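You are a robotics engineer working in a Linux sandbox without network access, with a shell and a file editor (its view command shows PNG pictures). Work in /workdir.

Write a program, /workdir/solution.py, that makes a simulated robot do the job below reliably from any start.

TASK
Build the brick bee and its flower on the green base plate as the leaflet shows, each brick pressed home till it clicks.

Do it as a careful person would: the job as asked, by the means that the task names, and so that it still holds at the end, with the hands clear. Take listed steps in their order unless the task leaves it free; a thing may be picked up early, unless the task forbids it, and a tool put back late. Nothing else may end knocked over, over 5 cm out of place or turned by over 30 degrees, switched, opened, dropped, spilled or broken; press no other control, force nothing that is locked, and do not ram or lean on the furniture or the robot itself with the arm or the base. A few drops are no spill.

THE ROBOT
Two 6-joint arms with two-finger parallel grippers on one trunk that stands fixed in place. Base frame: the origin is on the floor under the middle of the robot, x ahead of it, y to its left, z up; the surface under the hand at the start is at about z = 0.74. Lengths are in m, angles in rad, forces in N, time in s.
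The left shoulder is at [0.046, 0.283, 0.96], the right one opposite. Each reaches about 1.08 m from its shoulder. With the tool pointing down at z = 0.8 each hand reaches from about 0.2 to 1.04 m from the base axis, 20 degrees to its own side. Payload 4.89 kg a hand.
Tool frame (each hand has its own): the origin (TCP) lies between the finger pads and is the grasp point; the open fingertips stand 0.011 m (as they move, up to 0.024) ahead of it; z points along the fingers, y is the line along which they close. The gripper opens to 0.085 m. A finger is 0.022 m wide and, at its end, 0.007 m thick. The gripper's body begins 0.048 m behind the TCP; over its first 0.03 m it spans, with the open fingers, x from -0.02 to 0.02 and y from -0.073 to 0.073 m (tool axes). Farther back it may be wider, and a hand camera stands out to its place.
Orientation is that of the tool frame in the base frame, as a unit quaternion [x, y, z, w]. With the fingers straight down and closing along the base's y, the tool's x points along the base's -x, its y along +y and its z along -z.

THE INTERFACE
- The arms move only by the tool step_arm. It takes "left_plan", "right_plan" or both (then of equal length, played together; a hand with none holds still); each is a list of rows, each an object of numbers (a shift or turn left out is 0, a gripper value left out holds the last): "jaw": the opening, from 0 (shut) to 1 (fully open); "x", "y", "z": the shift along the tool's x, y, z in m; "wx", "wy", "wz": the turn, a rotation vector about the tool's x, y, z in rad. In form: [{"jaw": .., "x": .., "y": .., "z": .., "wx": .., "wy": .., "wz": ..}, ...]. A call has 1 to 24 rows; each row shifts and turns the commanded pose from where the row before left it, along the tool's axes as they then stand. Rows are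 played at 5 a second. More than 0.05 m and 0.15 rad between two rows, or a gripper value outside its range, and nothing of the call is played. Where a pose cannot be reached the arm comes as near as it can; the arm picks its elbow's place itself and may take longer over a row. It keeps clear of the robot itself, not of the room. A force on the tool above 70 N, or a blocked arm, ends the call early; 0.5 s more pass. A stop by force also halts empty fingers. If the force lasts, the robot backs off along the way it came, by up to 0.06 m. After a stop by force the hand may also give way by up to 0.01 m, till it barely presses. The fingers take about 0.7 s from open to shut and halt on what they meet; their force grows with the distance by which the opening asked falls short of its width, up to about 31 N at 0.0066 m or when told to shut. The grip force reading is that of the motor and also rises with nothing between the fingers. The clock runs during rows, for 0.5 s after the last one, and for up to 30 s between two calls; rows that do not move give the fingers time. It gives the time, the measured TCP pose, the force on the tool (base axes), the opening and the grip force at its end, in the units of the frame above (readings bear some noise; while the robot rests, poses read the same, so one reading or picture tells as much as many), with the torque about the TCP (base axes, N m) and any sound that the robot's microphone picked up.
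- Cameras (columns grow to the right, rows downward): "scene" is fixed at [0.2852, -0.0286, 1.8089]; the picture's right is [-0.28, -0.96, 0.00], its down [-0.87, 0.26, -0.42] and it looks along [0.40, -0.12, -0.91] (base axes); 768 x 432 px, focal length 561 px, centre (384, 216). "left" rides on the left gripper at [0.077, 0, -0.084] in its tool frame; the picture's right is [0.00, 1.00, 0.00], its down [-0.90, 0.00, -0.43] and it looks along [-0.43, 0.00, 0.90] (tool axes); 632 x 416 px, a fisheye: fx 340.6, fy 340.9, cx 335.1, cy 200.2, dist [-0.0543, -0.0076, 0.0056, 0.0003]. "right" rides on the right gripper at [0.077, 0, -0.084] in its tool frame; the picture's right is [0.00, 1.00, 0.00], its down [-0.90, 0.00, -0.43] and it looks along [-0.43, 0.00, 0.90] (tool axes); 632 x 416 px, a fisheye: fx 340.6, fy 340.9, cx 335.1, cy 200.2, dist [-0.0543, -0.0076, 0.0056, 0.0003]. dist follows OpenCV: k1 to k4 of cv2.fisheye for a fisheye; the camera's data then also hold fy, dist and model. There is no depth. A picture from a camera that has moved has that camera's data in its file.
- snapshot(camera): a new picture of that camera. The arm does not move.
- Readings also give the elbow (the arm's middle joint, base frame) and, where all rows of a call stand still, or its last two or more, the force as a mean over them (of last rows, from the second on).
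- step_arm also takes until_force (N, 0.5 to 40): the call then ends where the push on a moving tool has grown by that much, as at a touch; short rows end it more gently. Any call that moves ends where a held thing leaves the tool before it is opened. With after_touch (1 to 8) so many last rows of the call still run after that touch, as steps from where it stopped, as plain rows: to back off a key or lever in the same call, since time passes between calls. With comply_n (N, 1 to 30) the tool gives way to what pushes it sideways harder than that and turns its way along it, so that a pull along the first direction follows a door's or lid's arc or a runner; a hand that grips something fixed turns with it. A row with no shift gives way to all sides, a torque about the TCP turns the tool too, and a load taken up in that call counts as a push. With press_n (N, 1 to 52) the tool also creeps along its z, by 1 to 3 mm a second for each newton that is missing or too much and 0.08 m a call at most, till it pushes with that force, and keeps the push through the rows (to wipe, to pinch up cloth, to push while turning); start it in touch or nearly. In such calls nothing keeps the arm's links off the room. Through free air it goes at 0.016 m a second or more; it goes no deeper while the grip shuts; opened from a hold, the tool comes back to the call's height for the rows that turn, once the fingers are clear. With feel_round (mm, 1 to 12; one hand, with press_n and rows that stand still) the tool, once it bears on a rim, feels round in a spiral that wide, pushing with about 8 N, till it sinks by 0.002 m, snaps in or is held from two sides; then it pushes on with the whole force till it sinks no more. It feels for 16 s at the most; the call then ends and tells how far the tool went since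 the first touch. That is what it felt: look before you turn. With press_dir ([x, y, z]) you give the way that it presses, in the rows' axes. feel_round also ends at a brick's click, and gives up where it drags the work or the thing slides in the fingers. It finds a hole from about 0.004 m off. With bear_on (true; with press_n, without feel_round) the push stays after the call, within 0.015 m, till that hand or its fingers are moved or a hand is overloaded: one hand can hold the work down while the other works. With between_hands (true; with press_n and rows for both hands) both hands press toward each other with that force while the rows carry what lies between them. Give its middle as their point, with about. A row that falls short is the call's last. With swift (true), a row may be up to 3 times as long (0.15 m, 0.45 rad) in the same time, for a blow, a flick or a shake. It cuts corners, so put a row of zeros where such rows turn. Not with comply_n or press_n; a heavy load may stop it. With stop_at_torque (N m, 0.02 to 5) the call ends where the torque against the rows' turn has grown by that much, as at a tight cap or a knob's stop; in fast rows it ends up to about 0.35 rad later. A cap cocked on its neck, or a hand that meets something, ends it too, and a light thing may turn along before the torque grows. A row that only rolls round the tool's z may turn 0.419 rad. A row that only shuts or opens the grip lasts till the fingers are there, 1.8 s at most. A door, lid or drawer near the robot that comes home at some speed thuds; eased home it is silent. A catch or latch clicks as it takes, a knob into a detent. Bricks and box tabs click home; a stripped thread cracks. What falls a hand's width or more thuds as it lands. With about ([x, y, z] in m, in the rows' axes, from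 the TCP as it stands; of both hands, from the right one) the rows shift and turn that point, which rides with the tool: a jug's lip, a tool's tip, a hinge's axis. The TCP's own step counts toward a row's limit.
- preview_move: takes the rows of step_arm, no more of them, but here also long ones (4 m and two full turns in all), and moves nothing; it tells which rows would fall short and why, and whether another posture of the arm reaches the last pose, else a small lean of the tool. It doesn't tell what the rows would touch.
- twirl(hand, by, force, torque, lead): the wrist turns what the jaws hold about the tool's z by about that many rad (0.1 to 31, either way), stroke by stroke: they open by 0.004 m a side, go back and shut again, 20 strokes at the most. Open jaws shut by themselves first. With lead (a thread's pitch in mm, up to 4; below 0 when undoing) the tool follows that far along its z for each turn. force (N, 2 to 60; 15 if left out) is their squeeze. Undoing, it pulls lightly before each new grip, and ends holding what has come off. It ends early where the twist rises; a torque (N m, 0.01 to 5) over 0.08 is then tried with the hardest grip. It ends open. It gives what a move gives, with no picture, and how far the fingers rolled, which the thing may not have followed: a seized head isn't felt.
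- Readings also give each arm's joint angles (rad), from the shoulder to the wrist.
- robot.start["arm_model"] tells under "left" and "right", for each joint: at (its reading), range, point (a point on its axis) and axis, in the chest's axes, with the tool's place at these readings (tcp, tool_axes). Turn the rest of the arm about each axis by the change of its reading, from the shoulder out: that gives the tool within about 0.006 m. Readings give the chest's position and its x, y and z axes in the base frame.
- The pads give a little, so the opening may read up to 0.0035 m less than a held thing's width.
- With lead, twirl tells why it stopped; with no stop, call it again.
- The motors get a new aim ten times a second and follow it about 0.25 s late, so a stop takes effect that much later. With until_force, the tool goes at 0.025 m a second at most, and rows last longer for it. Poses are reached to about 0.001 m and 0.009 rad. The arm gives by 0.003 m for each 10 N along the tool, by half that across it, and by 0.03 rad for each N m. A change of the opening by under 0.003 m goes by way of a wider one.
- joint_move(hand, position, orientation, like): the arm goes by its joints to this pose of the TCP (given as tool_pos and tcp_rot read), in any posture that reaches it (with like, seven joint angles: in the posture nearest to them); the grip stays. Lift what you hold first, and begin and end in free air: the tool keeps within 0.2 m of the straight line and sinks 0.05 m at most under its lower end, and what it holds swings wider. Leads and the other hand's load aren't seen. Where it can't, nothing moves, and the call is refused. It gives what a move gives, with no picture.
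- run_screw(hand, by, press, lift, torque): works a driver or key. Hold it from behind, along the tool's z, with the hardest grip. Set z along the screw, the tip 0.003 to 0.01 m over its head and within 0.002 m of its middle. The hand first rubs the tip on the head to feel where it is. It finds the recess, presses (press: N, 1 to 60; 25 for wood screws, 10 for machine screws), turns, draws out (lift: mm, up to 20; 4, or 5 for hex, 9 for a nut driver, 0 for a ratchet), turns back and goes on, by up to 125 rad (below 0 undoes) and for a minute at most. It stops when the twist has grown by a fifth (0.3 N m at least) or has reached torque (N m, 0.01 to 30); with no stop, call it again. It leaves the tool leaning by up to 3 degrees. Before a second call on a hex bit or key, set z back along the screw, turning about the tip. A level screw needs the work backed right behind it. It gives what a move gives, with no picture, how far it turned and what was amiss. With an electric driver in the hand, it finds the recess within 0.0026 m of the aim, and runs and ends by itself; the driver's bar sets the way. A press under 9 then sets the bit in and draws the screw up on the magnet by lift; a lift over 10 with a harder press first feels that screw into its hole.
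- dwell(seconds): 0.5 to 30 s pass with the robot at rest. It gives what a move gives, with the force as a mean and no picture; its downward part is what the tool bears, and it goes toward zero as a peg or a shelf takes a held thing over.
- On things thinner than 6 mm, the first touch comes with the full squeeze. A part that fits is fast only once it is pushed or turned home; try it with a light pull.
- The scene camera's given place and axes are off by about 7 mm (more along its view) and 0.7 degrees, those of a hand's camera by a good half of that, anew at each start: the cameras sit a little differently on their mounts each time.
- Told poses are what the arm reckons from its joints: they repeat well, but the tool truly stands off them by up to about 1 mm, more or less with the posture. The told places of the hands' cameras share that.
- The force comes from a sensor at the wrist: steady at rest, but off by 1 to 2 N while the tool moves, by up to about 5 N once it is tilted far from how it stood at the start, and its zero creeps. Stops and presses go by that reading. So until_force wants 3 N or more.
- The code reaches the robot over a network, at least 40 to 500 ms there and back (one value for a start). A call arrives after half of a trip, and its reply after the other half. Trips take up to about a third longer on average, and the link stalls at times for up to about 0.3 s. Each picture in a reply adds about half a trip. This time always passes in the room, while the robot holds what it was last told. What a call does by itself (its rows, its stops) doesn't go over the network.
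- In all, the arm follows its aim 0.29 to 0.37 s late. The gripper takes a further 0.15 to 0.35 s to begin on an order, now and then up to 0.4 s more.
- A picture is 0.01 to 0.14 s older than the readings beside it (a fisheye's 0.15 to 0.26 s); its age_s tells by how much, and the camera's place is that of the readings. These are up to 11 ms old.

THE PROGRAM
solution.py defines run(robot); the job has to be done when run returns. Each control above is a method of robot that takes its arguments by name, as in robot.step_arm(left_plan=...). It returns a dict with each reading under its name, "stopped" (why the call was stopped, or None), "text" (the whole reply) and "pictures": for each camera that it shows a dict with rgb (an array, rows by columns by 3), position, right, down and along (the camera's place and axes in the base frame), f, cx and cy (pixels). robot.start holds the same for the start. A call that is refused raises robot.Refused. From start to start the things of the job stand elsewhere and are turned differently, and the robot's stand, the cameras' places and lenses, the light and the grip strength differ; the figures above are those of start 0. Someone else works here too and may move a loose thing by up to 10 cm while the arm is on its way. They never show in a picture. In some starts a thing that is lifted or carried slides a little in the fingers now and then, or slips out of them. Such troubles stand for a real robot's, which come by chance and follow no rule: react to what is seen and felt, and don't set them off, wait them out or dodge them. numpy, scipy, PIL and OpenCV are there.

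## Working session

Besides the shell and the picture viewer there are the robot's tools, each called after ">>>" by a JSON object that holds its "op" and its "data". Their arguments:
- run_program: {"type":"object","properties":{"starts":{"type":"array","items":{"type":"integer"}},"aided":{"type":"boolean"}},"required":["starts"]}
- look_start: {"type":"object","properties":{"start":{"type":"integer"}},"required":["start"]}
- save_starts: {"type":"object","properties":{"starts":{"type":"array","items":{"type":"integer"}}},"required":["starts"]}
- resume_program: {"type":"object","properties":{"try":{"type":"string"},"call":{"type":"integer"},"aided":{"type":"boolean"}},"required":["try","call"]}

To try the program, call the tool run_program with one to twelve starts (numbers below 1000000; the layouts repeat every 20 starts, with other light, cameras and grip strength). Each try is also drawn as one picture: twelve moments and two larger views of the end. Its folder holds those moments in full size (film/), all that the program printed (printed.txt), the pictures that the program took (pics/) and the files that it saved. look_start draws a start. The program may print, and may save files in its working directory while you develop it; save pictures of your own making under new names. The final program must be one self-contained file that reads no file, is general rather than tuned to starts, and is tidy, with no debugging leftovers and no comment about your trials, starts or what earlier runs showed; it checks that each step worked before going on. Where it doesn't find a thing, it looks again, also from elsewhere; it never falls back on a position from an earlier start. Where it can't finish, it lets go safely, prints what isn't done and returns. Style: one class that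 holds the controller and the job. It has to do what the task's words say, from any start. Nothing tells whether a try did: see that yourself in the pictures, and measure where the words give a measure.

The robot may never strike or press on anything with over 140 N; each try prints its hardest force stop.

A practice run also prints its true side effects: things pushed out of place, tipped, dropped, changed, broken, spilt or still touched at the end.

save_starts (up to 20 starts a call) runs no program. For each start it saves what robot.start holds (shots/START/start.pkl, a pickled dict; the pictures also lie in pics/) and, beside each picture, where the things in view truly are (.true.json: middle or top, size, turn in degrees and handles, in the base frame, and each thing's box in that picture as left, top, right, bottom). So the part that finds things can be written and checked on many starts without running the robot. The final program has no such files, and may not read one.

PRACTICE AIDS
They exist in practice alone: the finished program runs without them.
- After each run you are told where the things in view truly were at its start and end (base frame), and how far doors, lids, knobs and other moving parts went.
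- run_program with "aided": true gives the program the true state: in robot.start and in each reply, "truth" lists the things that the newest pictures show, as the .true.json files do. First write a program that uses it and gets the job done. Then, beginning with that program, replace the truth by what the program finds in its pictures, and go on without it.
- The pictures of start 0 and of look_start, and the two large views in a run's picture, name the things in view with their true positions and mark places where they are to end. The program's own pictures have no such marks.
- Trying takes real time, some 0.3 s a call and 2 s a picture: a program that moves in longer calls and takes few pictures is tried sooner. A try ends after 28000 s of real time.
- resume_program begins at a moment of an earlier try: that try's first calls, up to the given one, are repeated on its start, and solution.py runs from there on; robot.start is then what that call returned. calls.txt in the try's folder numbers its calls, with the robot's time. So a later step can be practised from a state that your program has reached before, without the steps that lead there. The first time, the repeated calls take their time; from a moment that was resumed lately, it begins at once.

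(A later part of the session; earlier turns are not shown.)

```bash
cd /workdir/dev; sed -n 1,420p job.py
```

```text
# The leaflet, in its order: colour, shape, place in studs from the base plate's middle,
# height of the underside above the base plate's top, and turn in degrees.
# The fingers close along each piece's own y.
BELLY, BACK = BRICK + PLATE, 3 * BRICK + PLATE
LEAFLET = [
    ("black", "2x4 brick", 1, 0, 0, 90),
    ("black", "2x4 brick", -3, 0, 0, 90),
    ("light green", "round brick", 4, -2, 0, 0),
    ("pink", "round brick", 4, -2, BRICK, 0),
    ("black", "2x8 plate", -1, 0, BRICK, 0),
    ("yellow", "2x2 brick", -4, 0, BELLY, 0),
    ("black", "2x2 brick", -2, 0, BELLY, 0),
    ("yellow", "2x2 brick", 0, 0, BELLY, 0),
    ("brown", "2x2 brick", 2, 0, BELLY, 0),
    ("yellow", "sloped brick", -4, 0, BELLY + BRICK, 180),
    ("black", "2x2 brick", -2, 0, BELLY + BRICK, 0),
    ("yellow", "2x2 brick", 0, 0, BELLY + BRICK, 0),
    ("brown", "2x2 brick", 2, 0, BELLY + BRICK, 0),
    ("white", "2x6 plate", -2, 0, BACK, 90),
    ("white", "2x6 plate", 0, 0, BACK, 90),
    ("black", "2x2 plate", -2, 0, BACK + PLATE, 0),
    ("yellow", "2x2 plate", 0, 0, BACK + PLATE, 0),
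    ("brown", "sloped brick", 2, 0, BACK, 0),
    ("black", "1x1 round brick", 1.5, 0.5, BACK + BRICK, 90),
    ("black", "1x1 round brick", 1.5, -0.5, BACK + BRICK, 90),
]
PLAN = [(colour, shape, pose((u * PITCH, v * PITCH, PLATE + height), np.radians(turn) * Z))
        for colour, shape, u, v, height, turn in LEAFLET]
# The pushes in N on a piece, by its length in studs: in the grip, and then with the fingertips.
PUSHES = {1: (15, 24), 2: (23, 36), 4: (30, 46)}
SIDES = {"left": 1, "right": -1}
WIDE, ROOM, BY_STUDS = 0.085, 0.007, PITCH + 2 * STUD_R
# A hand's frame is its tool frame turned so that z points up and x away from the camera.
FLIP = np.array([-1, 1, -1])
ABOVE = pose(0.026 * Z)
STILL = {"z": 0.0}
# A piece that is felt less than this above its place has sunk onto the studs.
SUNK = 0.0011


def wrap(angle):
    return (angle + np.pi) % (2 * np.pi) - np.pi


def circle(radius, axes=("x", "y")):
    """Rows that lead once round a circle and back to its middle."""
    way = np.r_[0, radius * np.exp(np.arange(9) * 0.25j * np.pi), 0].round(4) if radius else np.zeros(5)
    return [dict(zip(axes, (step.real, step.imag))) for step in np.diff(way).tolist()]


def upright(frame):
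    return tilt_of(frame) < 0.65


def cells(points):
    index = np.round((points[..., :2] - GRID[0, 0]) / CELL).astype(np.int32)
    return index.clip(0, np.subtract(GRID.shape[:2], 1)).astype(np.int32)


def footprint(shape, frame):
    hull = cv2.convexHull(cells(apply(frame, geometry(shape).points))[:, ::-1].copy())
    return cv2.fillConvexPoly(np.zeros(GRID.shape[:2], np.uint8), hull, 1) > 0


def top_of(shape, frame):
    return apply(frame, geometry(shape).points)[:, 2].max()


@lru_cache(None)
def underside(opening):
    """Points under the fingers, the gripper, its camera and the wrist, in the hand's frame."""
    boxes = finger_boxes(opening) + [((-0.04, 0, 0.076), (0.04, 0.06)), ((-0.115, 0, 0.07), (0, 0.025))]
    boxes += [((-0.055, 0, z), (0.055, 0.055)) for z in (0.14, 0.2, 0.26, 0.32)]
    points = np.array([(x, y, low[2]) for low, high in boxes
                       for x in np.linspace(low[0], high[0], 9)
                       for y in np.linspace(low[1], high[1], 6)])
    return np.vstack([points, points * [1, -1, 1]])


def pushes(shape):
    return PUSHES[min(SHAPES[shape][0], 4)]


def building_grips(shape):
    """The grips from above with which a piece can be pressed home among its neighbours."""
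    solid = geometry(shape)
    holds = [(2 * solid.half[1], ROOM, tips) for tips in (0.008, 0.0125)]
    if solid.height == PLATE:
        holds = [(2 * solid.half[1], ROOM, 0.0006), (BY_STUDS, ROOM / 2, PLATE - 0.0003)]
    return [Record(turn=turn, hand=pose((-0.003 * (solid.form == "slope"), 0, tips + tip_reach(width)), yaw * Z),
                   width=width, opening=width + room, tilt=0, drawback=2.5 * rank, builds=True)
            for rank, (width, room, tips) in enumerate(holds) for turn in symmetries(shape) for yaw in (0, np.pi)]


def closing_axes(shape, frame):
    """The nearly level lines, in its own frame, along which the fingers can close on a piece."""
    solid = geometry(shape)
    axes = [Y, Z] if solid.form == "slope" else [X, Y, Z]
    if solid.form == "round":
        level = unit(np.cross(Z, frame[2, :3]) + 1e-4 * X)
        axes = [apply(pose(turn=spin * Z), level) for spin in np.arange(0, 3, np.pi / 6)]
    return [sign * axis for axis in axes for sign in (1, -1)
            if abs(frame[2, :3] @ axis) < 0.6 and np.ptp(solid.points @ axis) < WIDE - 2 * ROOM]


def righting_grip(shape, frame, axis, lean):
    """A leaning grip on a piece that lies anyhow, with the hand's tilt that best sets it upright."""
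    solid, up = geometry(shape), frame[2, :3]
    ahead = unit(np.cross(axis, up))
    hand = np.eye(4)
    hand[:3, :3] = np.column_stack([ahead, axis, np.cross(ahead, axis)])
    hand = hand @ pose(turn=lean * Y)
    across = solid.points @ axis
    width = np.ptp(across)
    middle = solid.middle - 0.004 * (solid.form == "slope") * X
    middle = middle + (across.min() + width / 2 - middle @ axis) * axis
    if lean < 0 and solid.height == PLATE and up[2] < -0.7:
        middle = middle - 0.009 * ahead
    hand[:3, 3] = middle + (tip_reach(width) - 0.007) * hand[:3, 2]
    tips = np.array([(x, y, -tip_reach(width)) for x in (-0.011, 0.011) for y in (-width / 2, width / 2)])

    def over(points, way):
        return (apply(hand, points) @ way).min() - (solid.points @ way).min()

    def upward(tilt):
        return hand[:3, :3] @ (-np.sin(tilt), 0, np.cos(tilt))

    hand[:3, 3] += max(0, 0.002 - over(tips, up)) * upward(lean)
    wanted = hand[0 if abs(axis[2]) > 0.5 else 2, :3]
    needed = wrap(np.arctan2(-wanted[0], wanted[2]) - lean - 0.7) + 0.7
    body = underside(0)[underside(0)[:, 2] > 0.03]
    tilts = np.linspace(lean, min(lean + needed, 1.4) if needed > -0.7 else lean, 40)
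    tilt = next((t for t in tilts[::-1] if over(body, upward(t)) > 0.002), lean)
    hand[:3, 3] += max(0, 0.002 - over(tips, upward(tilt))) * upward(tilt)
    return Record(turn=np.eye(4), hand=hand, width=width, opening=width + ROOM, tilt=tilt,
                  drawback=10 * abs(lean + needed - tilt) + 20 * abs(axis[2]) + abs(lean) + 1, builds=False)


class BeeBuilder:
    def __init__(self, robot):
        self.robot = robot
        self.reading = robot.start
        self.arms = {side: self.measure_arm(side) for side in SIDES}
        self.mounts = {camera: np.eye(4) for camera in (*SIDES, "scene")}
        self.level = TABLE
        self.base = self.table = None
        self.spots = []
        self.built = [("base plate", np.eye(4))]
        self.held = None
        self.clicks_due = 0
        self.tare = 0.0

    # Arms

    def measure_arm(self, side):
        """The shoulder's place and the link lengths."""
        model = self.robot.start["arm_model"][side]
        point, axis = np.array(model["point"]), np.array(model["axis"])
        links = [np.linalg.norm(np.cross(point[b] - point[a], axis[1])) for a, b in ((1, 3), (3, 4))]
        return Record(shoulder=point[0] + self.robot.start["chest position"], length=sum(links),
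                      aside=(point[5] - point[0]) @ axis[1],
                      wrist=abs((point[6] - point[5]) @ axis[5]),
                      tool=abs((model["tcp"] - point[5]) @ axis[6]))

    def posture(self, side, frame):
        """The arm's heading with its hand at a pose, and the reach it has to spare."""
        arm = self.arms[side]
        wrist = apply(frame, arm.tool * Z) - arm.shoulder
        heading = np.arctan2(wrist[1], wrist[0]) - np.arcsin(arm.aside / np.hypot(*wrist[:2]))
        across = np.array([-np.sin(heading), np.cos(heading), 0])
        end = wrist - arm.aside * across - arm.wrist * unit(np.cross(across, frame[:3, 2]))
        return heading, arm.length - np.linalg.norm(end)

    def roll(self, side, frame):
        """The angle of the last joint with the hand at a pose."""
        return wrap(yaw_of(frame) - self.posture(side, frame)[0])

    def reaches(self, side, frame, spare=0.006):
        return self.posture(side, frame)[1] > spare and abs(self.roll(side, frame)) < 2.85

    def within_reach(self, side, frame):
        """The pose, drawn toward the shoulder as far as it has to be."""
        for _ in range(3):
            heading, spare = self.posture(side, frame)
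            back = min(0, spare - 0.005)
            frame = pose((back * np.cos(heading), back * np.sin(heading), 0)) @ frame
        return frame

    def hand(self, side):
        frame = pose(self.reading[side + "_tool_pos"])
        frame[:3, :3] = Rotation.from_quat(self.reading[side + "_tcp_rot"]).as_matrix() * FLIP
        return frame

    def opening(self, side):
        return self.reading[side + "_opening"]

    def listen(self, reply):
        """Count the pieces that a reply heard click home or pop loose."""
        heard = str(reply.get("heard"))
        self.clicks_due = max(0, self.clicks_due + heard.count("pop") - heard.count("click"))
        return reply

    def play(self, side, rows, **options):
        """Play rows; tells whether they ran to their end."""
        for first in range(0, len(rows), 24):
            plan = {side + "_plan": rows[first:first + 24]}
            self.reading = self.listen(self.robot.step_arm(**plan, **options))
            if self.reading["stopped"] or "out of reach" in self.reading["text"]:
                return False
        return True

    def path(self, side, start, goal, stride=0.045):
        """Poses on a straight line, turning the way round that the last joint allows."""
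        yaws = [self.posture(side, at)[0] + self.roll(side, at) for at in (start, goal)]
        a, b = [np.r_[at[:3, 3], turn_of(at @ pose(turn=-yaw * Z)), yaw]
                for at, yaw in zip((start, goal), yaws)]
        way = b - a
        turn = np.linalg.norm(way[3:6] + way[6] * Z) + 0.3 * np.linalg.norm(way[3:6])
        count = int(max(np.linalg.norm(way[:3]) / stride, turn / 0.14)) + 1
        return [pose(p[:3], p[3:6]) @ pose(turn=p[6] * Z) for p in np.linspace(a, b, count + 1)[1:]]

    def move(self, side, *goals, stride=0.045, opening=None, rest=2, **options):
        """Go along straight lines through the goals, and come to rest."""
        here, rows = self.hand(side), []
        for goal in goals:
            rows += [STILL] * bool(rows)
            for frame in self.path(side, here, self.within_reach(side, goal), stride):
                frame = self.within_reach(side, frame)
                step, here = inverse(here) @ frame, frame
                values = np.r_[step[:3, 3] * FLIP, turn_of(step) * FLIP].round(4).tolist()
                rows.append(dict(zip(("x", "y", "z", "wx", "wy", "wz"), values)))
        if opening is not None:
            rows[0]["jaw"] = opening / WIDE
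        return self.play(side, rows + [STILL] * rest, **options)

    def shift(self, side, by, **options):
        return self.move(side, pose(by) @ self.hand(side), **options)

    def trim(self, side, goal, point=np.zeros(3)):
        """Bring a point of the hand as near to its goal as the arm's millimetre steps allow."""
        for _ in range(3):
            here = self.hand(side)
            miss = apply(goal, point) - apply(here, point)
            turn = turn_of(goal @ inverse(here))
            turn[np.abs(turn) < 0.007] = 0
            if np.abs(miss).max() < 0.00058 and not turn.any():
                return
            aim = pose(turn=turn) @ here
            aim[:3, 3] = here[:3, 3]
            aim[:3, 3] += (apply(goal, point) - apply(aim, point)).round(3)
            self.move(side, aim)

    def jaws(self, side, opening):
        self.play(side, [{"jaw": float(np.clip(opening / WIDE, 0, 1))}])

    def grip(self, side, width):
        """Shut the fingers; tells whether they hold something of that width."""
        self.jaws(side, 0)
        if self.opening(side) > width + 0.001:
            self.play(side, [STILL] * 4)
        return abs(self.opening(side) - width) < 0.0023

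    def touch(self, side, depth):
        """Go down until something is touched; tells whether it was."""
        self.tare = np.clip(self.reading[side + "_contact_force"][2], -2, 2)
        self.shift(side, -depth * Z, stride=0.002, rest=0, until_force=3)
        return bool(self.reading["stopped"])

    def press(self, side, force, rows=(STILL,) * 4, aside=0):
        """Push down with a force through the rows. The arm's give thrusts outward, so aim a little inward."""
        here = self.hand(side)
        heading = self.posture(side, here)[0]
        down = unit(aside - Z - 0.14 * np.array([np.cos(heading), np.sin(heading), 0]))
        self.play(side, [STILL] * 4 + list(rows), press_n=float(np.clip(self.tare + force, 1, 52)),
                  press_dir=(down @ here[:3, :3] * FLIP).round(4).tolist())

    def model(self):
        """The base plate and the pieces on it, with their poses."""
        return [(shape, self.base @ at) for shape, at in self.built]

    def hidden(self, points, eye):
        """Which points the model hides from the eye."""
        return np.any([behind_shape(shape, apply(inverse(at), points), apply(inverse(at), eye), 0.001)
                       for shape, at in self.model()], axis=0)

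    def heights(self, margin, spots=None):
        """A map of how high things stand on the table, each widened by a margin."""
        depth = np.cumsum(self.table.clutter, axis=0) * CELL
        tops = TABLE + self.table.clutter * np.minimum(0.03 + 1.9 * depth, 0.28)
        tops[self.table.mat] = self.level - 0.001
        things = [(spot.patch, spot.top) for spot in (self.spots if spots is None else spots)]
        for patch, top in things + [(footprint(*piece), top_of(*piece)) for piece in self.model()]:
            tops[patch] = tops[patch].clip(top)
        return cv2.dilate(tops, disc(2 * margin))

    def clearances(self, tops, frame, opening):
        """How high the points under a hand and what it holds are above the things on the table."""
        points = underside(round(opening, 3))
        if self.held:
            points = np.vstack([points, apply(self.held.pose, geometry(self.held.shape).points)])
        points = apply(frame, points)
        return points[:, 2] - tops[tuple(cells(points).T)]

    def travel(self, side, goal, opening=None):
        """Go to a pose, over whatever stands in the way; tells whether the hand got there."""
        start, tops = self.hand(side), self.heights(0.012)
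        widths = np.linspace(self.opening(side), opening or 0, 3 if opening else 1)
        goal = self.within_reach(side, goal)
        for floor in np.arange(min(start[2, 3], goal[2, 3]), TABLE + 0.2, 0.01).tolist() + [TABLE + 0.2]:
            ends = [self.within_reach(side, pose(max(0, floor - at[2, 3]) * Z) @ at) for at in (start, goal)]
            way = product(self.path(side, *ends, 0.01), widths)
            if all(self.clearances(tops, at, width).min() > 0.007 for at, width in way):
                break
        over = [end for end, at in zip(ends, (start, goal)) if end[2, 3] > at[2, 3] + 1e-4]
        return self.move(side, *over, goal, opening=opening)

    def use(self, side):
        """Clear the table of the other hand."""
        self.park("left" if side == "right" else "right")

    def park(self, side):
        here, goal = self.hand(side), pose((0.42, 0.6 * SIDES[side], TABLE + 0.28))
        if distance(here, goal) > 0.03:
            self.move(side, pose(max(0, TABLE + 0.19 - here[2, 3]) * Z) @ here, goal, rest=0)

    # Looking

    def look(self, camera):
        picture = self.listen(self.robot.snapshot(camera=camera))["pictures"][camera]
        gripper = (self.hand(camera), self.opening(camera)) if camera in SIDES else ()
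        view = mount_view(make_view(picture, *gripper), self.mounts[camera])
        view.camera = camera
        return view

    def look_at(self, side, point, yaw, nearest, lean=(0, 0, 0)):
        """Take a picture of a point from about that far, with the hand clear of everything."""
        frame = pose(point, yaw * Z) @ pose(turn=lean)
        tops = self.heights(0.015)
        for away in np.arange(nearest, nearest + 0.12, 0.01):
            goal = self.within_reach(side, frame @ pose((0.077 - 0.43 * away, 0, 0.9 * away - 0.084)))
            if self.clearances(tops, goal, WIDE).min() > 0.01:
                break
        self.travel(side, goal, WIDE)
        return self.look(side)

    def side_for(self, point):
        """Choose the hand that is to look at a point, and make room for it."""
        sides = [side for side in SIDES if self.reaches(side, pose(point + 0.07 * Z), 0.02)]
        side = min(sides or SIDES, key=lambda s: distance(self.hand(s), pose(point))
                   if sides else -self.posture(s, pose(point))[1])
        self.use(side)
        return side

    def survey(self):
        """Pictures of the whole table, from both hands and the fixed camera."""
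        views = []
        for side, sign in SIDES.items():
            self.use(side)
            self.shift(side, max(0, TABLE + 0.2 - self.hand(side)[2, 3]) * Z, rest=0)
            for x, y in ((0.46, 0.42), (0.46, 0.14), (0.64, 0.14), (0.82, 0.14), (0.82, 0.42), (0.64, 0.42)):
                self.move(side, pose((x, sign * y, TABLE + 0.28)), opening=WIDE)
                views.append(self.look(side))
            self.park(side)
        return views + [self.look("scene")]

    def read_survey(self, views, model=(), agree=0.5):
        """Note the loose things in a survey; gives the spot that is most like the base plate."""
        for view in views:
            mount_view(view, self.mounts[view.camera])
            for shape, at in model[1:]:
                view.clear *= 1 - cv2.dilate(silhouette(view, apply(at, geometry(shape).points)), np.ones((5, 5)))
        shares = colour_shares(views, TABLE + 0.015)
        self.table = map_table(shares)
        self.spots = find_spots(shares, self.table.area, agree)
        inner = cv2.erode(self.table.area.astype(np.uint8), disc(0.056 * min(agree, 0.5)))
        for spot in self.spots:
            near = any(self.reaches(side, pose((*spot.xy, TABLE + 0.03)), -0.02) for side in SIDES)
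            if not (near and inner[tuple(cells(spot.xy))]):
                spot.colour = None
        return find_plate(shares, self.table.area)

    def feel_level(self, side, heading):
        """Measure how high the mat is, by touching a stud of the base plate."""
        stud = apply(self.base, np.array([PITCH / 2, PITCH / 2, PLATE + STUD_H]))
        over = pose(stud + (tip_reach(0) + 0.02) * Z, heading * Z)
        if self.reaches(side, over) and self.travel(side, over, 0.004) and self.touch(side, 0.04):
            self.level = self.hand(side)[2, 3] - tip_reach(0) - PLATE - STUD_H + 0.0004

    def calibrate(self, side):
        """Find how a hand's camera sits, from views of the base plate; tells whether they agree."""
        self.use(side)
        heading = self.posture(side, self.base)[0]
        views, fits = [], []
        for yaw, lean in ((0, (0, 0, 0)), (-1.2, (0, 0, 0)), (-0.3, (0.35, 0.1, 0)),
                          (0.3, (-0.35, 0.1, 0)), (1.2, (0, 0, 0))):
            view = self.look_at(side, self.base[:3, 3], heading / 2 + yaw, 0.19, lean)
            fit = find_model(view, self.built, self.base, *((0.008, 0.015) if views else (0.026, 0.09)))
            self.note("cal", fit.quality)
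            if fit.quality > 0.4:
                views.append(view)
                fits.append(inverse(view.pose) @ fit.pose)
                self.base = pose(fit.pose[:3, 3], yaw_of(fit.pose) * Z)
                if self.level == TABLE:
                    self.feel_level(side, heading)
        if len(views) < 4:
            return False

        def misses(x):
            mount, base = pose(x[:3], x[3:6]), self.base @ pose(x[6:9], x[9] * Z)
            errors = [inverse(base) @ view.told @ mount @ fit for view, fit in zip(views, fits)]
            felt = (base[2, 3] - self.level) * (self.level != TABLE)
            return np.r_[np.ravel([np.r_[e[:3, 3], 0.1 * turn_of(e)] for e in errors]), felt] * 1e3

        best = least_squares(misses, np.zeros(10), loss="soft_l1", f_scale=0.4)
        self.note("mount", side, best.x[:6] * 1e3, "residual", best.fun.std(), np.abs(best.fun).max(), best.fun[-1], "level", self.level, self.base)
        if np.abs(best.fun).max() > 2.5:
            return False
        self.mounts[side] = pose(best.x[:3], best.x[3:6])
        self.base = self.base @ pose(best.x[6:9], best.x[9] * Z)
        return True
```

```bash
cd /workdir/dev; sed -n 420,883p job.py
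```

```text
        return True

    def prepare(self):
        """Find the base plate and the loose pieces, and calibrate the hands' cameras."""
        for _ in range(4):
            views, self.level = self.survey(), TABLE
            plate = self.read_survey(views)
            if plate is None:
                continue
            self.base = pose((*plate.xy, TABLE + 0.006), plate.yaw * Z)
            if all(map(self.calibrate, sorted(SIDES, key=lambda side: -self.posture(side, self.base)[1]))):
                self.read_survey(views)
                self.level = self.base[2, 3]
                self.base = max((self.base @ turn for turn in symmetries("base plate")), key=self.spare_reach)
                return
            self.note("WARN calibration repeated")
        raise RuntimeError("the base plate is not to be found")

    def find_base(self, roughs):
        """Look for the model near these poses; tells whether it is there."""
        point = np.r_[roughs[0][:2, 3], max(top_of(*piece) for piece in self.model())]
        view = self.look_at(self.side_for(point), point, 0, 0.17)
        fit = max((find_model(view, self.built, rough, 0, 0.12) for rough in roughs), key=lambda f: f.merit)
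        self.note("base q", fit.quality, inverse(self.base) @ fit.pose)
        if fit.quality > 0.4:
            self.base = pose((*fit.pose[:2, 3], self.level), yaw_of(fit.pose) * Z)
        return fit.quality > 0.4

    def resurvey(self, agree=0.5):
        """Look the table over again, keeping what is known of the pieces that have not moved."""
        before, views = self.spots, self.survey()
        if not self.find_base([self.base]):
            plate = self.read_survey(views)
            if plate is None or not self.find_base([pose((*plate.xy, self.level), plate.yaw * Z) @ turn
                                                    for turn in symmetries("base plate")]):
                print("The model is not where it was looked for.")
        self.read_survey(views, self.model(), agree)
        hidden = self.heights(0.004, []) > self.level + BRICK
        for spot in before:
            if not spot.shape and spot.colour and spot.pose is not None and hidden[tuple(cells(spot.xy))]:
                self.spots.append(spot)
            elif spot.shape and any(s.colour == spot.colour and np.linalg.norm(s.xy - spot.xy) < 0.01
                                    for s in self.spots):
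                self.locate(spot, spot.pose)

    def examine(self, spot, wanted):
        """Look at a spot from two sides, and note what lies there and how."""
        under = self.heights(0.004, [])[tuple(cells(spot.xy))]
        levels = (under, under - PLATE - STUD_H) if under > self.level else (self.level, TABLE)
        point, model = np.array([*spot.xy, levels[0] + 0.01]), self.model()
        side = self.side_for(point)

        def hindrance(yaw):
            eyes = [apply(pose(point, (yaw + half) * Z), np.array([-0.08, 0, 0.17])) for half in (-0.55, 0.55)]
            points = np.column_stack([GRID[spot.patch], np.full(spot.patch.sum(), point[2])])
            hidden = np.mean([self.hidden(points, eye) for eye in eyes])
            return hidden + 0.05 * abs(yaw) + (abs(self.roll(side, pose(point, yaw * Z))) > 2.25)

        facing = min(np.linspace(-2, 2, 9), key=hindrance)
        yaws = sorted((facing - 0.55, facing + 0.55), key=lambda yaw: abs(yaw - yaw_of(self.hand(side))))
        views = [self.look_at(side, point, yaw, 0.16) for yaw in yaws]
        kinds = {step[:2] for step in self.missing()}
        shapes = {shape for _, shape in kinds}
        least = min(misfit(spot, shape) for shape in shapes)
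        fits = [fit for shape in sorted(shapes) if misfit(spot, shape) < least + 0.6 or shape == wanted
                for fit in recognise(views, spot, shape, levels, False, model)]
        if max(fits, key=lambda fit: fit.merit).quality < 0.55:
            fits += recognise(views, spot, wanted, levels, True, model)
        best = max(fits, key=lambda fit: fit.merit)
        fit = count_studs(views, [(best.shape, np.eye(4))], best, others=model)
        kind = colour_of(views, best.shape, fit.pose), best.shape
        self.note("examine", spot.colour, spot.size * 1e3, "->", *kind, fit.quality, fit.merit, fit.pose, "tilt %.0f" % np.degrees(tilt_of(fit.pose)))
        if kind in kinds and fit.quality > (0.36 if upright(fit.pose) else 0.48):
            spot.colour, spot.shape = kind
            self.locate(spot, fit.pose)
            return
        self.note("WARN junk")
        if spot.size[0] > 2 * geometry(wanted).half[0] + 0.016:
            half = (GRID - spot.xy) @ (np.cos(spot.yaw), np.sin(spot.yaw)) > 0
            self.spots += [make_spot(spot.colour, spot.patch & part, spot.share / 2) for part in (half, ~half)]
        self.spots = [other for other in self.spots if other is not spot] + [make_spot(None, spot.patch)]

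    def locate(self, spot, frame):
        """Note a known piece's pose, and take it out of the spots that it was a part of."""
        patch = footprint(spot.shape, frame)
        near = cv2.dilate(patch.astype(np.uint8), disc(0.016)) > 0
        parts = [s for s in self.spots if s.pose is None and (s is spot or (s.patch & near).any())]
        rest = [make_spot(s.colour, part, s.share / 2) for s in parts for part in patches(s.patch & ~near, 0.009)]
        gone = {id(s) for s in parts + [spot]}
        self.spots = [s for s in self.spots if id(s) not in gone and not patch[tuple(cells(s.xy))]] + rest + [spot]
        spot.pose, spot.patch, spot.top = frame, patch, top_of(spot.shape, frame)
        spot.xy = apply(frame, geometry(spot.shape).middle)[:2]

    def find(self, colour, shape):
        """A loose piece of that colour and shape, with its pose. One that lies on the model comes first."""
        def rank(spot):
            doubt = 0 if spot.shape else 1 + misfit(spot, shape) - spot.share + (spot.colour != colour)
            return doubt - 3 * (np.abs(apply(inverse(self.base), np.r_[spot.xy, 0])[:2])
                                < geometry("base plate").half + 0.01).all()

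        for agree, colours in ((None, [colour]), (0.5, [colour]), (0.75, [colour]), (0.3, COLOURS)):
            if agree:
                self.note("WARN not found", agree)
                self.resurvey(agree)
            for _ in range(30):
                spots = [s for s in self.spots if (s.colour, s.shape) == (colour, shape) or
                         not s.shape and s.colour in colours and misfit(s, shape) < (1.5 if agree else 1)]
                if not spots:
                    break
                spot = min(spots, key=rank)
                if spot.shape:
                    return spot
                self.examine(spot, shape)
        raise RuntimeError(f"no {colour} {shape} is to be found")

    # Picking

    def choose_grasp(self, spot, target, failures):
        """The hand and grip that best take a piece and, if any can, also set it at its target."""
        grips = building_grips(spot.shape) * int(upright(spot.pose))
        grips += [righting_grip(spot.shape, spot.pose, axis, lean)
                  for axis in closing_axes(spot.shape, spot.pose) for lean in (-0.7, -0.55, -0.36, 0, 0.4, 0.8)]
        others = [other for other in self.spots if other is not spot]
        tight, loose = self.heights(0.002, others), self.heights(0.008, others)
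        options = []
        for side, grip in product(SIDES, grips):
            take, put = spot.pose @ grip.turn @ grip.hand, target @ grip.hand
            if not self.reaches(side, take):
                continue
            direct = grip.builds and self.reaches(side, pose(0.01 * Z) @ put, 0.008)
            hits = [int((self.clearances(tops, at, grip.opening) < 0).sum())
                    for tops, at in ((tight, take), (loose, take), (tight, take @ ABOVE))]
            if hits[2] > 20:
                continue
            cost = 3 * min(hits[0], 1) + 0.2 * hits[0] + 0.03 * hits[1] + hits[2] + 3 * abs(take[2, 1])
            cost += grip.drawback + 0.2 * yaw_of(take) ** 2 + distance(self.hand(side), take)
            cost += 0.3 * yaw_of(put) ** 2 if direct else 10
            cost += 7 * sum(distance(take, at) < 0.008 and abs(take[:3, 1] @ at[:3, 1]) > 0.95 for at in failures)
            options.append(Record(**vars(grip), cost=cost, side=side, direct=direct, take=take, hits=hits))
        return min(options, key=lambda option: option.cost, default=None)

    def pick(self, spot, grasp):
        """Take a piece up; tells whether it is in the hand."""
        side, frame = grasp.side, spot.pose @ grasp.turn
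        self.use(side)
        self.travel(side, grasp.take @ ABOVE, grasp.opening)
        view, stand = self.look(side), pose(frame[:3, 3], yaw_of(frame) * Z)
        pieces = [(spot.shape, inverse(stand) @ frame)]
        options = dict(slack=(0.002, 0.002, 0.0003, 0.01, 0.01, 0.05), others=self.model())
        fit = count_studs([view], pieces, search(view, pieces, [stand], 0.005, **options), **options)
        self.note("pick", side, grasp.direct, grasp.hits, "tilt", grasp.tilt, grasp.drawback, "q", fit.quality, "moved", inverse(stand) @ fit.pose)
        if fit.quality < 0.25 or distance(fit.pose, stand) > 0.006:
            return False
        frame = fit.pose @ pieces[0][1]
        take = frame @ grasp.hand
        down = self.move(side, take @ pose(0.02 * Z), take @ pose(0.002 * Z), stride=0.005, until_force=6)
        if down:
            self.trim(side, take)
        if not (down and self.grip(side, grasp.width)):
            self.note("WARN not gripped", down, self.opening(side), grasp.width, inverse(self.hand(side)) @ frame)
            self.jaws(side, max(self.opening(side), grasp.width) + 0.004)
            self.move(side, take @ ABOVE, stride=0.015)
            return False
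        self.spots = [other for other in self.spots if other is not spot]
        held = inverse(self.hand(side)) @ frame
        held[1, 3] = inverse(grasp.hand)[1, 3]
        self.held = Record(side=side, spot=spot, shape=spot.shape, width=self.opening(side), pose=held,
                           opening=grasp.opening, tilt=grasp.tilt)
        self.move(side, pose(0.009 * Z) @ self.hand(side) @ ABOVE, stride=0.02)
        return self.holding() and self.sight_held(self.look(side))

    def holding(self):
        """Whether the piece is still between the fingers."""
        held = self.held
        if held and self.opening(held.side) < held.width - 0.004:
            self.note("SLIPPED", self.hand(held.side))
            self.held = None
            self.locate(held.spot, self.hand(held.side) @ held.pose)
        return self.held is not None

    def sight_held(self, view):
        """Measure how the piece sits in the fingers; tells whether it was seen."""
        held, pieces = self.held, [(self.held.shape, np.eye(4))]
        frame = view.hand @ held.pose
        fit = search(view, pieces, [frame], 0.002, prior=frame, slack=(0.001, 0.001, 0.0003, 0.004, 0.004, 0.03))
        slid = refine([view], pieces, fit.pose, (0.002, 0.002, 0.002, 0.05, 0.05, 0.05))
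        if slid.quality < 0.5:
            frames = [view.hand @ pose(drop * Z) @ held.pose @ pose(turn=pitch * Y)
                      for drop in np.arange(-0.008, 0.007, 0.002) for pitch in np.arange(-0.21, 0.22, 0.07)]
            wide = search(view, pieces, frames, 0.008, keep=5, slack=(0.002, 0.002, 0.002, 0.01, 0.05, 0.05))
            slid = wide if wide.merit > slid.merit + 8 else slid
        self.note("held q", fit.quality, inverse(frame) @ fit.pose, "free", slid.quality, inverse(frame) @ slid.pose, "SLID" * bool(slid.merit > fit.merit + 12))
        if slid.merit > fit.merit + 12:
            fit = slid
        if fit.quality > 0.25:
            held.pose = inverse(view.hand) @ fit.pose
        return fit.quality > 0.25

    def release(self, back=0.026):
        held, self.held = self.held, None
        self.jaws(held.side, held.opening)
        self.move(held.side, self.hand(held.side) @ pose(back * Z), stride=0.015)

    def free_place(self):
        """The hand's pose that lays the held piece on an open part of the mat which both hands reach."""
        held, side = self.held, self.held.side
        free = self.table.mat & (self.heights(0.002) < self.level)
        room = cv2.distanceTransform(free.astype(np.uint8), cv2.DIST_L2, 5)[::7, ::7].ravel() * CELL
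        places, tops = GRID[::7, ::7].reshape(-1, 2), self.heights(0.012)
        cost = 0.03 * np.linalg.norm(places - self.hand(side)[:2, 3], axis=1) - room.clip(0, 0.08)
        tilted = pose(turn=held.tilt * Y)
        least_roll = 0.8 * ((tilted @ held.pose)[0, 2] > 0.7)
        for index in cost.argsort():
            place = pose((*places[index], self.level))
            if room[index] < 0.02 or not all(self.reaches(other, place, 0.03) for other in SIDES):
                continue
            for yaw in sorted(np.linspace(-2, 2, 21), key=abs):
                hand = pose(turn=yaw * Z) @ tilted
                points = apply(hand @ held.pose, geometry(held.shape).points)
                hand[:3, 3] = place[:3, 3] - (*points[:, :2].mean(0), points[:, 2].min())
                if least_roll <= abs(self.roll(side, hand)) < 1.1 and all(
                        self.reaches(side, at, 0.02) and self.clearances(tops, at, held.width + 0.02).min() > 0
                        for at in (hand, hand @ pose(0.06 * Z))):
                    return hand
        raise RuntimeError("there is no room to put a piece down")

    def set_down(self):
        """Put the held piece down on the mat."""
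        held, side = self.held, self.held.side
        self.note("set down", held.tilt, self.free_place())
        self.travel(side, pose(0.008 * Z) @ self.free_place())
        if self.holding():
            self.touch(side, 0.016)
            self.locate(held.spot, self.hand(side) @ held.pose)
            held.opening = held.width + 0.02
            self.release(0.06)

    # Building

    def sight_model(self, view):
        """Measure where the model stands; tells whether it was seen about where it was."""
        options = dict(slack=(0.005, 0.005, 0.001, 0.0005, 0.0005, 0.1),
                       others=[(self.held.shape, view.hand @ self.held.pose)] if self.held else [])
        fit = search(view, self.built, [self.base], 0.005, **options)
        if fit.quality < 0.6:
            frames = [self.base @ pose(turn=yaw * Z) for yaw in np.arange(-0.1, 0.11, 0.02)]
            fit = max(fit, search(view, self.built, frames, 0.01, **options), key=lambda f: f.merit)
        fit = count_studs([view], self.built, fit, **options)
        self.note("model q", fit.quality, inverse(self.base) @ fit.pose)
        if fit.quality > 0.4:
            self.base = pose(fit.pose[:3, 3], yaw_of(fit.pose) * Z)
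        return fit.quality > 0.4

    def sight_both(self):
        """Measure the held piece and the model in one picture; tells whether both were seen."""
        if not self.holding():
            return False
        view = self.look(self.held.side)
        return self.sight_held(view) and self.sight_model(view)

    def off_place(self, at):
        """The way from the held piece's place in the model to where it is."""
        return (inverse(self.base @ at) @ self.hand(self.held.side) @ self.held.pose)[:3, 3]

    def seat(self, at):
        """Push the held piece onto its studs, feeling round for them if need be; tells whether it sank."""
        side = self.held.side
        self.touch(side, 0.01)
        mark = max(SUNK, min(self.off_place(at)[2], STUD_H) - 0.0027)
        for radius in (0, 0.0014, 0.0024):
            if radius:
                self.press(side, 5, circle(radius))
            self.press(side, pushes(self.held.shape)[0])
            sunk = self.off_place(at)[2] < (mark if self.clicks_due else STUD_H)
            if sunk:
                break
        self.press(side, 2)
        return sunk

    def take_by_studs(self):
        """Lay the held plate down and grip its studs, fingertips on its top; tells whether that worked."""
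        held, side = self.held, self.held.side
        self.touch(side, 0.008)
        self.jaws(side, held.width + ROOM / 2)
        self.shift(side, (PLATE + 0.003) * Z)
        held.width, held.opening = BY_STUDS, BY_STUDS + ROOM / 2
        held.pose[2, 3] = -PLATE - tip_reach(BY_STUDS)
        self.jaws(side, held.opening)
        self.touch(side, 0.014)
        return self.grip(side, BY_STUDS)

    def place(self, at):
        """Set the held piece on its studs and press it home; tells whether it is."""
        side, held = self.held.side, self.held
        beside = [other for shape, other in self.built if top_of(shape, other) > at[2, 3] + PLATE]
        nearest = min((at[:3, 3] - other[:3, 3] for other in beside), key=np.linalg.norm, default=0 * Z)
        away = unit(nearest * (X + Y))
        regrip = geometry(held.shape).height == PLATE and held.width > BY_STUDS + 0.003
        aside = away * (0.011 if regrip and abs(away @ at[:3, 1]) > 0.9 else 0.002)

        def goal(height, shift=0):
            return self.base @ pose(shift + (STUD_H + height) * Z) @ at @ inverse(held.pose)

        self.travel(side, goal(0.025, aside))
        if not self.sight_both():
            return False
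        self.move(side, goal(0.021, aside), goal(0.003, aside), stride=0.005, until_force=6)
        if not self.holding() or self.off_place(at)[2] > 0.011 or regrip and not self.take_by_studs():
            return False
        for _ in range(3):
            if not self.sight_both():
                return False
            self.trim(side, goal(0.002), held.pose[:3, 3])
            self.note("OFF", inverse(self.base @ at) @ self.hand(side) @ held.pose)
            if self.seat(at):
                break
            self.note("WARN not sunk")
            self.move(side, goal(0.003))
        else:
            return False
        self.note("HOME", inverse(self.base @ at) @ self.hand(side) @ held.pose)
        if not self.clicks_due:
            self.draw_near(side)
        self.release()
        gap = self.thumb(side, held.shape, at) if self.clicks_due else 0
        if -STUD_H < gap < SUNK:
            return True
        self.locate(held.spot, self.base @ at)
        return False

    def thumb_pose(self, shape, at, yaw):
        """The hand's pose with its shut fingertips on the studs of a piece that is home."""
        solid = geometry(shape)
        point = 0.003 * (solid.form == "slope") * X + (solid.height + STUD_H + tip_reach(0)) * Z
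        return pose(apply(self.base @ at, point), yaw * Z)

    def thumb(self, side, shape, at):
        """Feel a piece with the shut fingertips, press it if need be, and give its height over its place."""
        home = self.thumb_pose(shape, at, yaw_of(self.hand(side)))
        aside = 0.08 * (geometry(shape).form == "slope") * (self.base @ at)[:3, 0]
        self.jaws(side, 0)
        self.move(side, pose(0.007 * Z) @ home, stride=0.01)
        touched = self.touch(side, 0.014)
        gap = self.hand(side)[2, 3] - home[2, 3]
        self.note("FELT", gap * 1e3, self.clicks_due)
        for radius in (0, 0.0016, 0.0024, 0.003):
            if not touched or gap > 2 * STUD_H or gap < SUNK and not self.clicks_due:
                break
            if gap > SUNK and radius:
                self.press(side, 6, circle(radius))
            self.press(side, pushes(shape)[1], circle(10 * radius, ("wx", "wy")), aside)
            gap = self.hand(side)[2, 3] - home[2, 3]
            self.note("THUMB", gap * 1e3, self.clicks_due, "WARN" * bool(self.clicks_due or gap > SUNK))
            self.press(side, 2, aside=aside)
        self.shift(side, 0.015 * Z, stride=0.01)
        return gap

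    def secure(self, every):
        """Thumb the pieces that lie open from above: every one, or till no click is missing."""
        if not self.find_base([self.base]):
            self.resurvey()
        for shape, at in self.built[:0:-1]:
            homes = [self.thumb_pose(shape, at, yaw_of(self.base @ at) + turn) for turn in (0, np.pi)]
            ways = [(10 * distance(self.hand(side), home) + abs(self.roll(side, home)), side, home)
                    for side, home in product(SIDES, homes) if self.reaches(side, home)
                    and not self.hidden(apply(home, underside(0) + 0.003 * Z), apply(home, 10 * Z)).any()]
            if ways and (every or self.clicks_due):
                _, side, home = min(ways, key=lambda way: way[0])
                self.note("secure", shape, "WARN" * (not every))
                self.use(side)
                self.travel(side, pose(0.012 * Z) @ home, 0.004)
                if self.thumb(side, shape, at) < -STUD_H:
                    self.built = [piece for piece in self.built if piece[1] is not at]
                    self.clicks_due = max(0, self.clicks_due - 1)

    def spare_reach(self, base):
        """The reach that is left at the farthest piece, with the base plate at a pose."""
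        return min(max(self.posture(side, pose(0.04 * Z) @ base @ at)[1] for side in SIDES) for _, _, at in PLAN)

    def draw_near(self, side):
        """Slide the model a little, by the piece in the hand, if the hands would not reach all of it."""
        if self.spare_reach(self.base) > 0.011:
            return
        crowded = self.heights(0.012) > self.heights(0.012, [])

        def cost(way):
            base = pose(way) @ self.base
            crowding = crowded[footprint("base plate", base)].mean()
            return 10 * max(0, 0.018 - self.spare_reach(base)) + 0.3 * crowding + np.linalg.norm(way)

        way = min((length * np.array([np.cos(angle), np.sin(angle), 0]) for length in (0.01, 0.02, 0.03)
                   for angle in np.radians(np.arange(90, 271, 15))), key=cost)
        self.note("DRAW", way * 1e3)
        self.shift(side, way, stride=0.004)
        self.base = pose(way) @ self.base

    def missing(self):
        """The steps of the leaflet that are still to be done."""
        return [step for step in PLAN if not any(at is step[2] for _, at in self.built)]

    def add(self, colour, shape, at):
        """Bring a piece to its place, first laying it where and how it can be taken if need be."""
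        failures = []
        self.clicks_due += 1
        for _ in range(16):
            spot = self.find(colour, shape)
            grasp = self.choose_grasp(spot, self.base @ at, failures)
            if grasp is None:
                self.note("WARN no grasp")
                spot.colour = spot.shape = None
                continue
            stood = upright(spot.pose)
            picked = self.pick(spot, grasp)
            if picked and grasp.direct and self.place(at):
                self.built.append((shape, at))
                return
            relaid = self.holding() and not grasp.direct
            if self.held:
                self.set_down()
            if not picked:
                failures.append(grasp.take)
            if not (relaid and stood):
                self.note("TROUBLE")
                spot.shape = None
                self.save()
                self.resurvey()
        raise RuntimeError(f"the {colour} {shape} does not go on")

    def build(self):
        """Add the pieces in the leaflet's order, and feel at the end that all of them are home."""
        for _ in range(len(PLAN) + 4):
            self.note("=====", len(self.built), *self.missing()[0][:2])
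            self.save()
            due = self.clicks_due
            self.add(*self.missing()[0])
            if self.clicks_due > due or not self.missing():
                self.secure(every=not self.missing())
            if not self.missing():
                return

    def stand_back(self):
        """Put down whatever is held, and take both hands away."""
        if self.held:
            self.touch(self.held.side, self.hand(self.held.side)[2, 3] - TABLE)
            self.release()
        for side in SIDES:
            self.park(side)

    def run(self):
        for stage in ((self.prepare, self.build), (self.stand_back,)):
            try:
                for step in stage:
                    step()
            except (RuntimeError, ValueError, cv2.error, self.robot.Refused) as trouble:
                print("Stopped:", trouble)
                self.note(__import__("traceback").format_exc())
        for colour, shape, _ in self.missing():
            print(f"Not done: a {colour} {shape} is not on the model.")
        if not self.missing():
            print("Not done: a piece has not clicked home." if self.clicks_due else "The bee and its flower are built.")


def run(robot):
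    BeeBuilder(robot).run()
```

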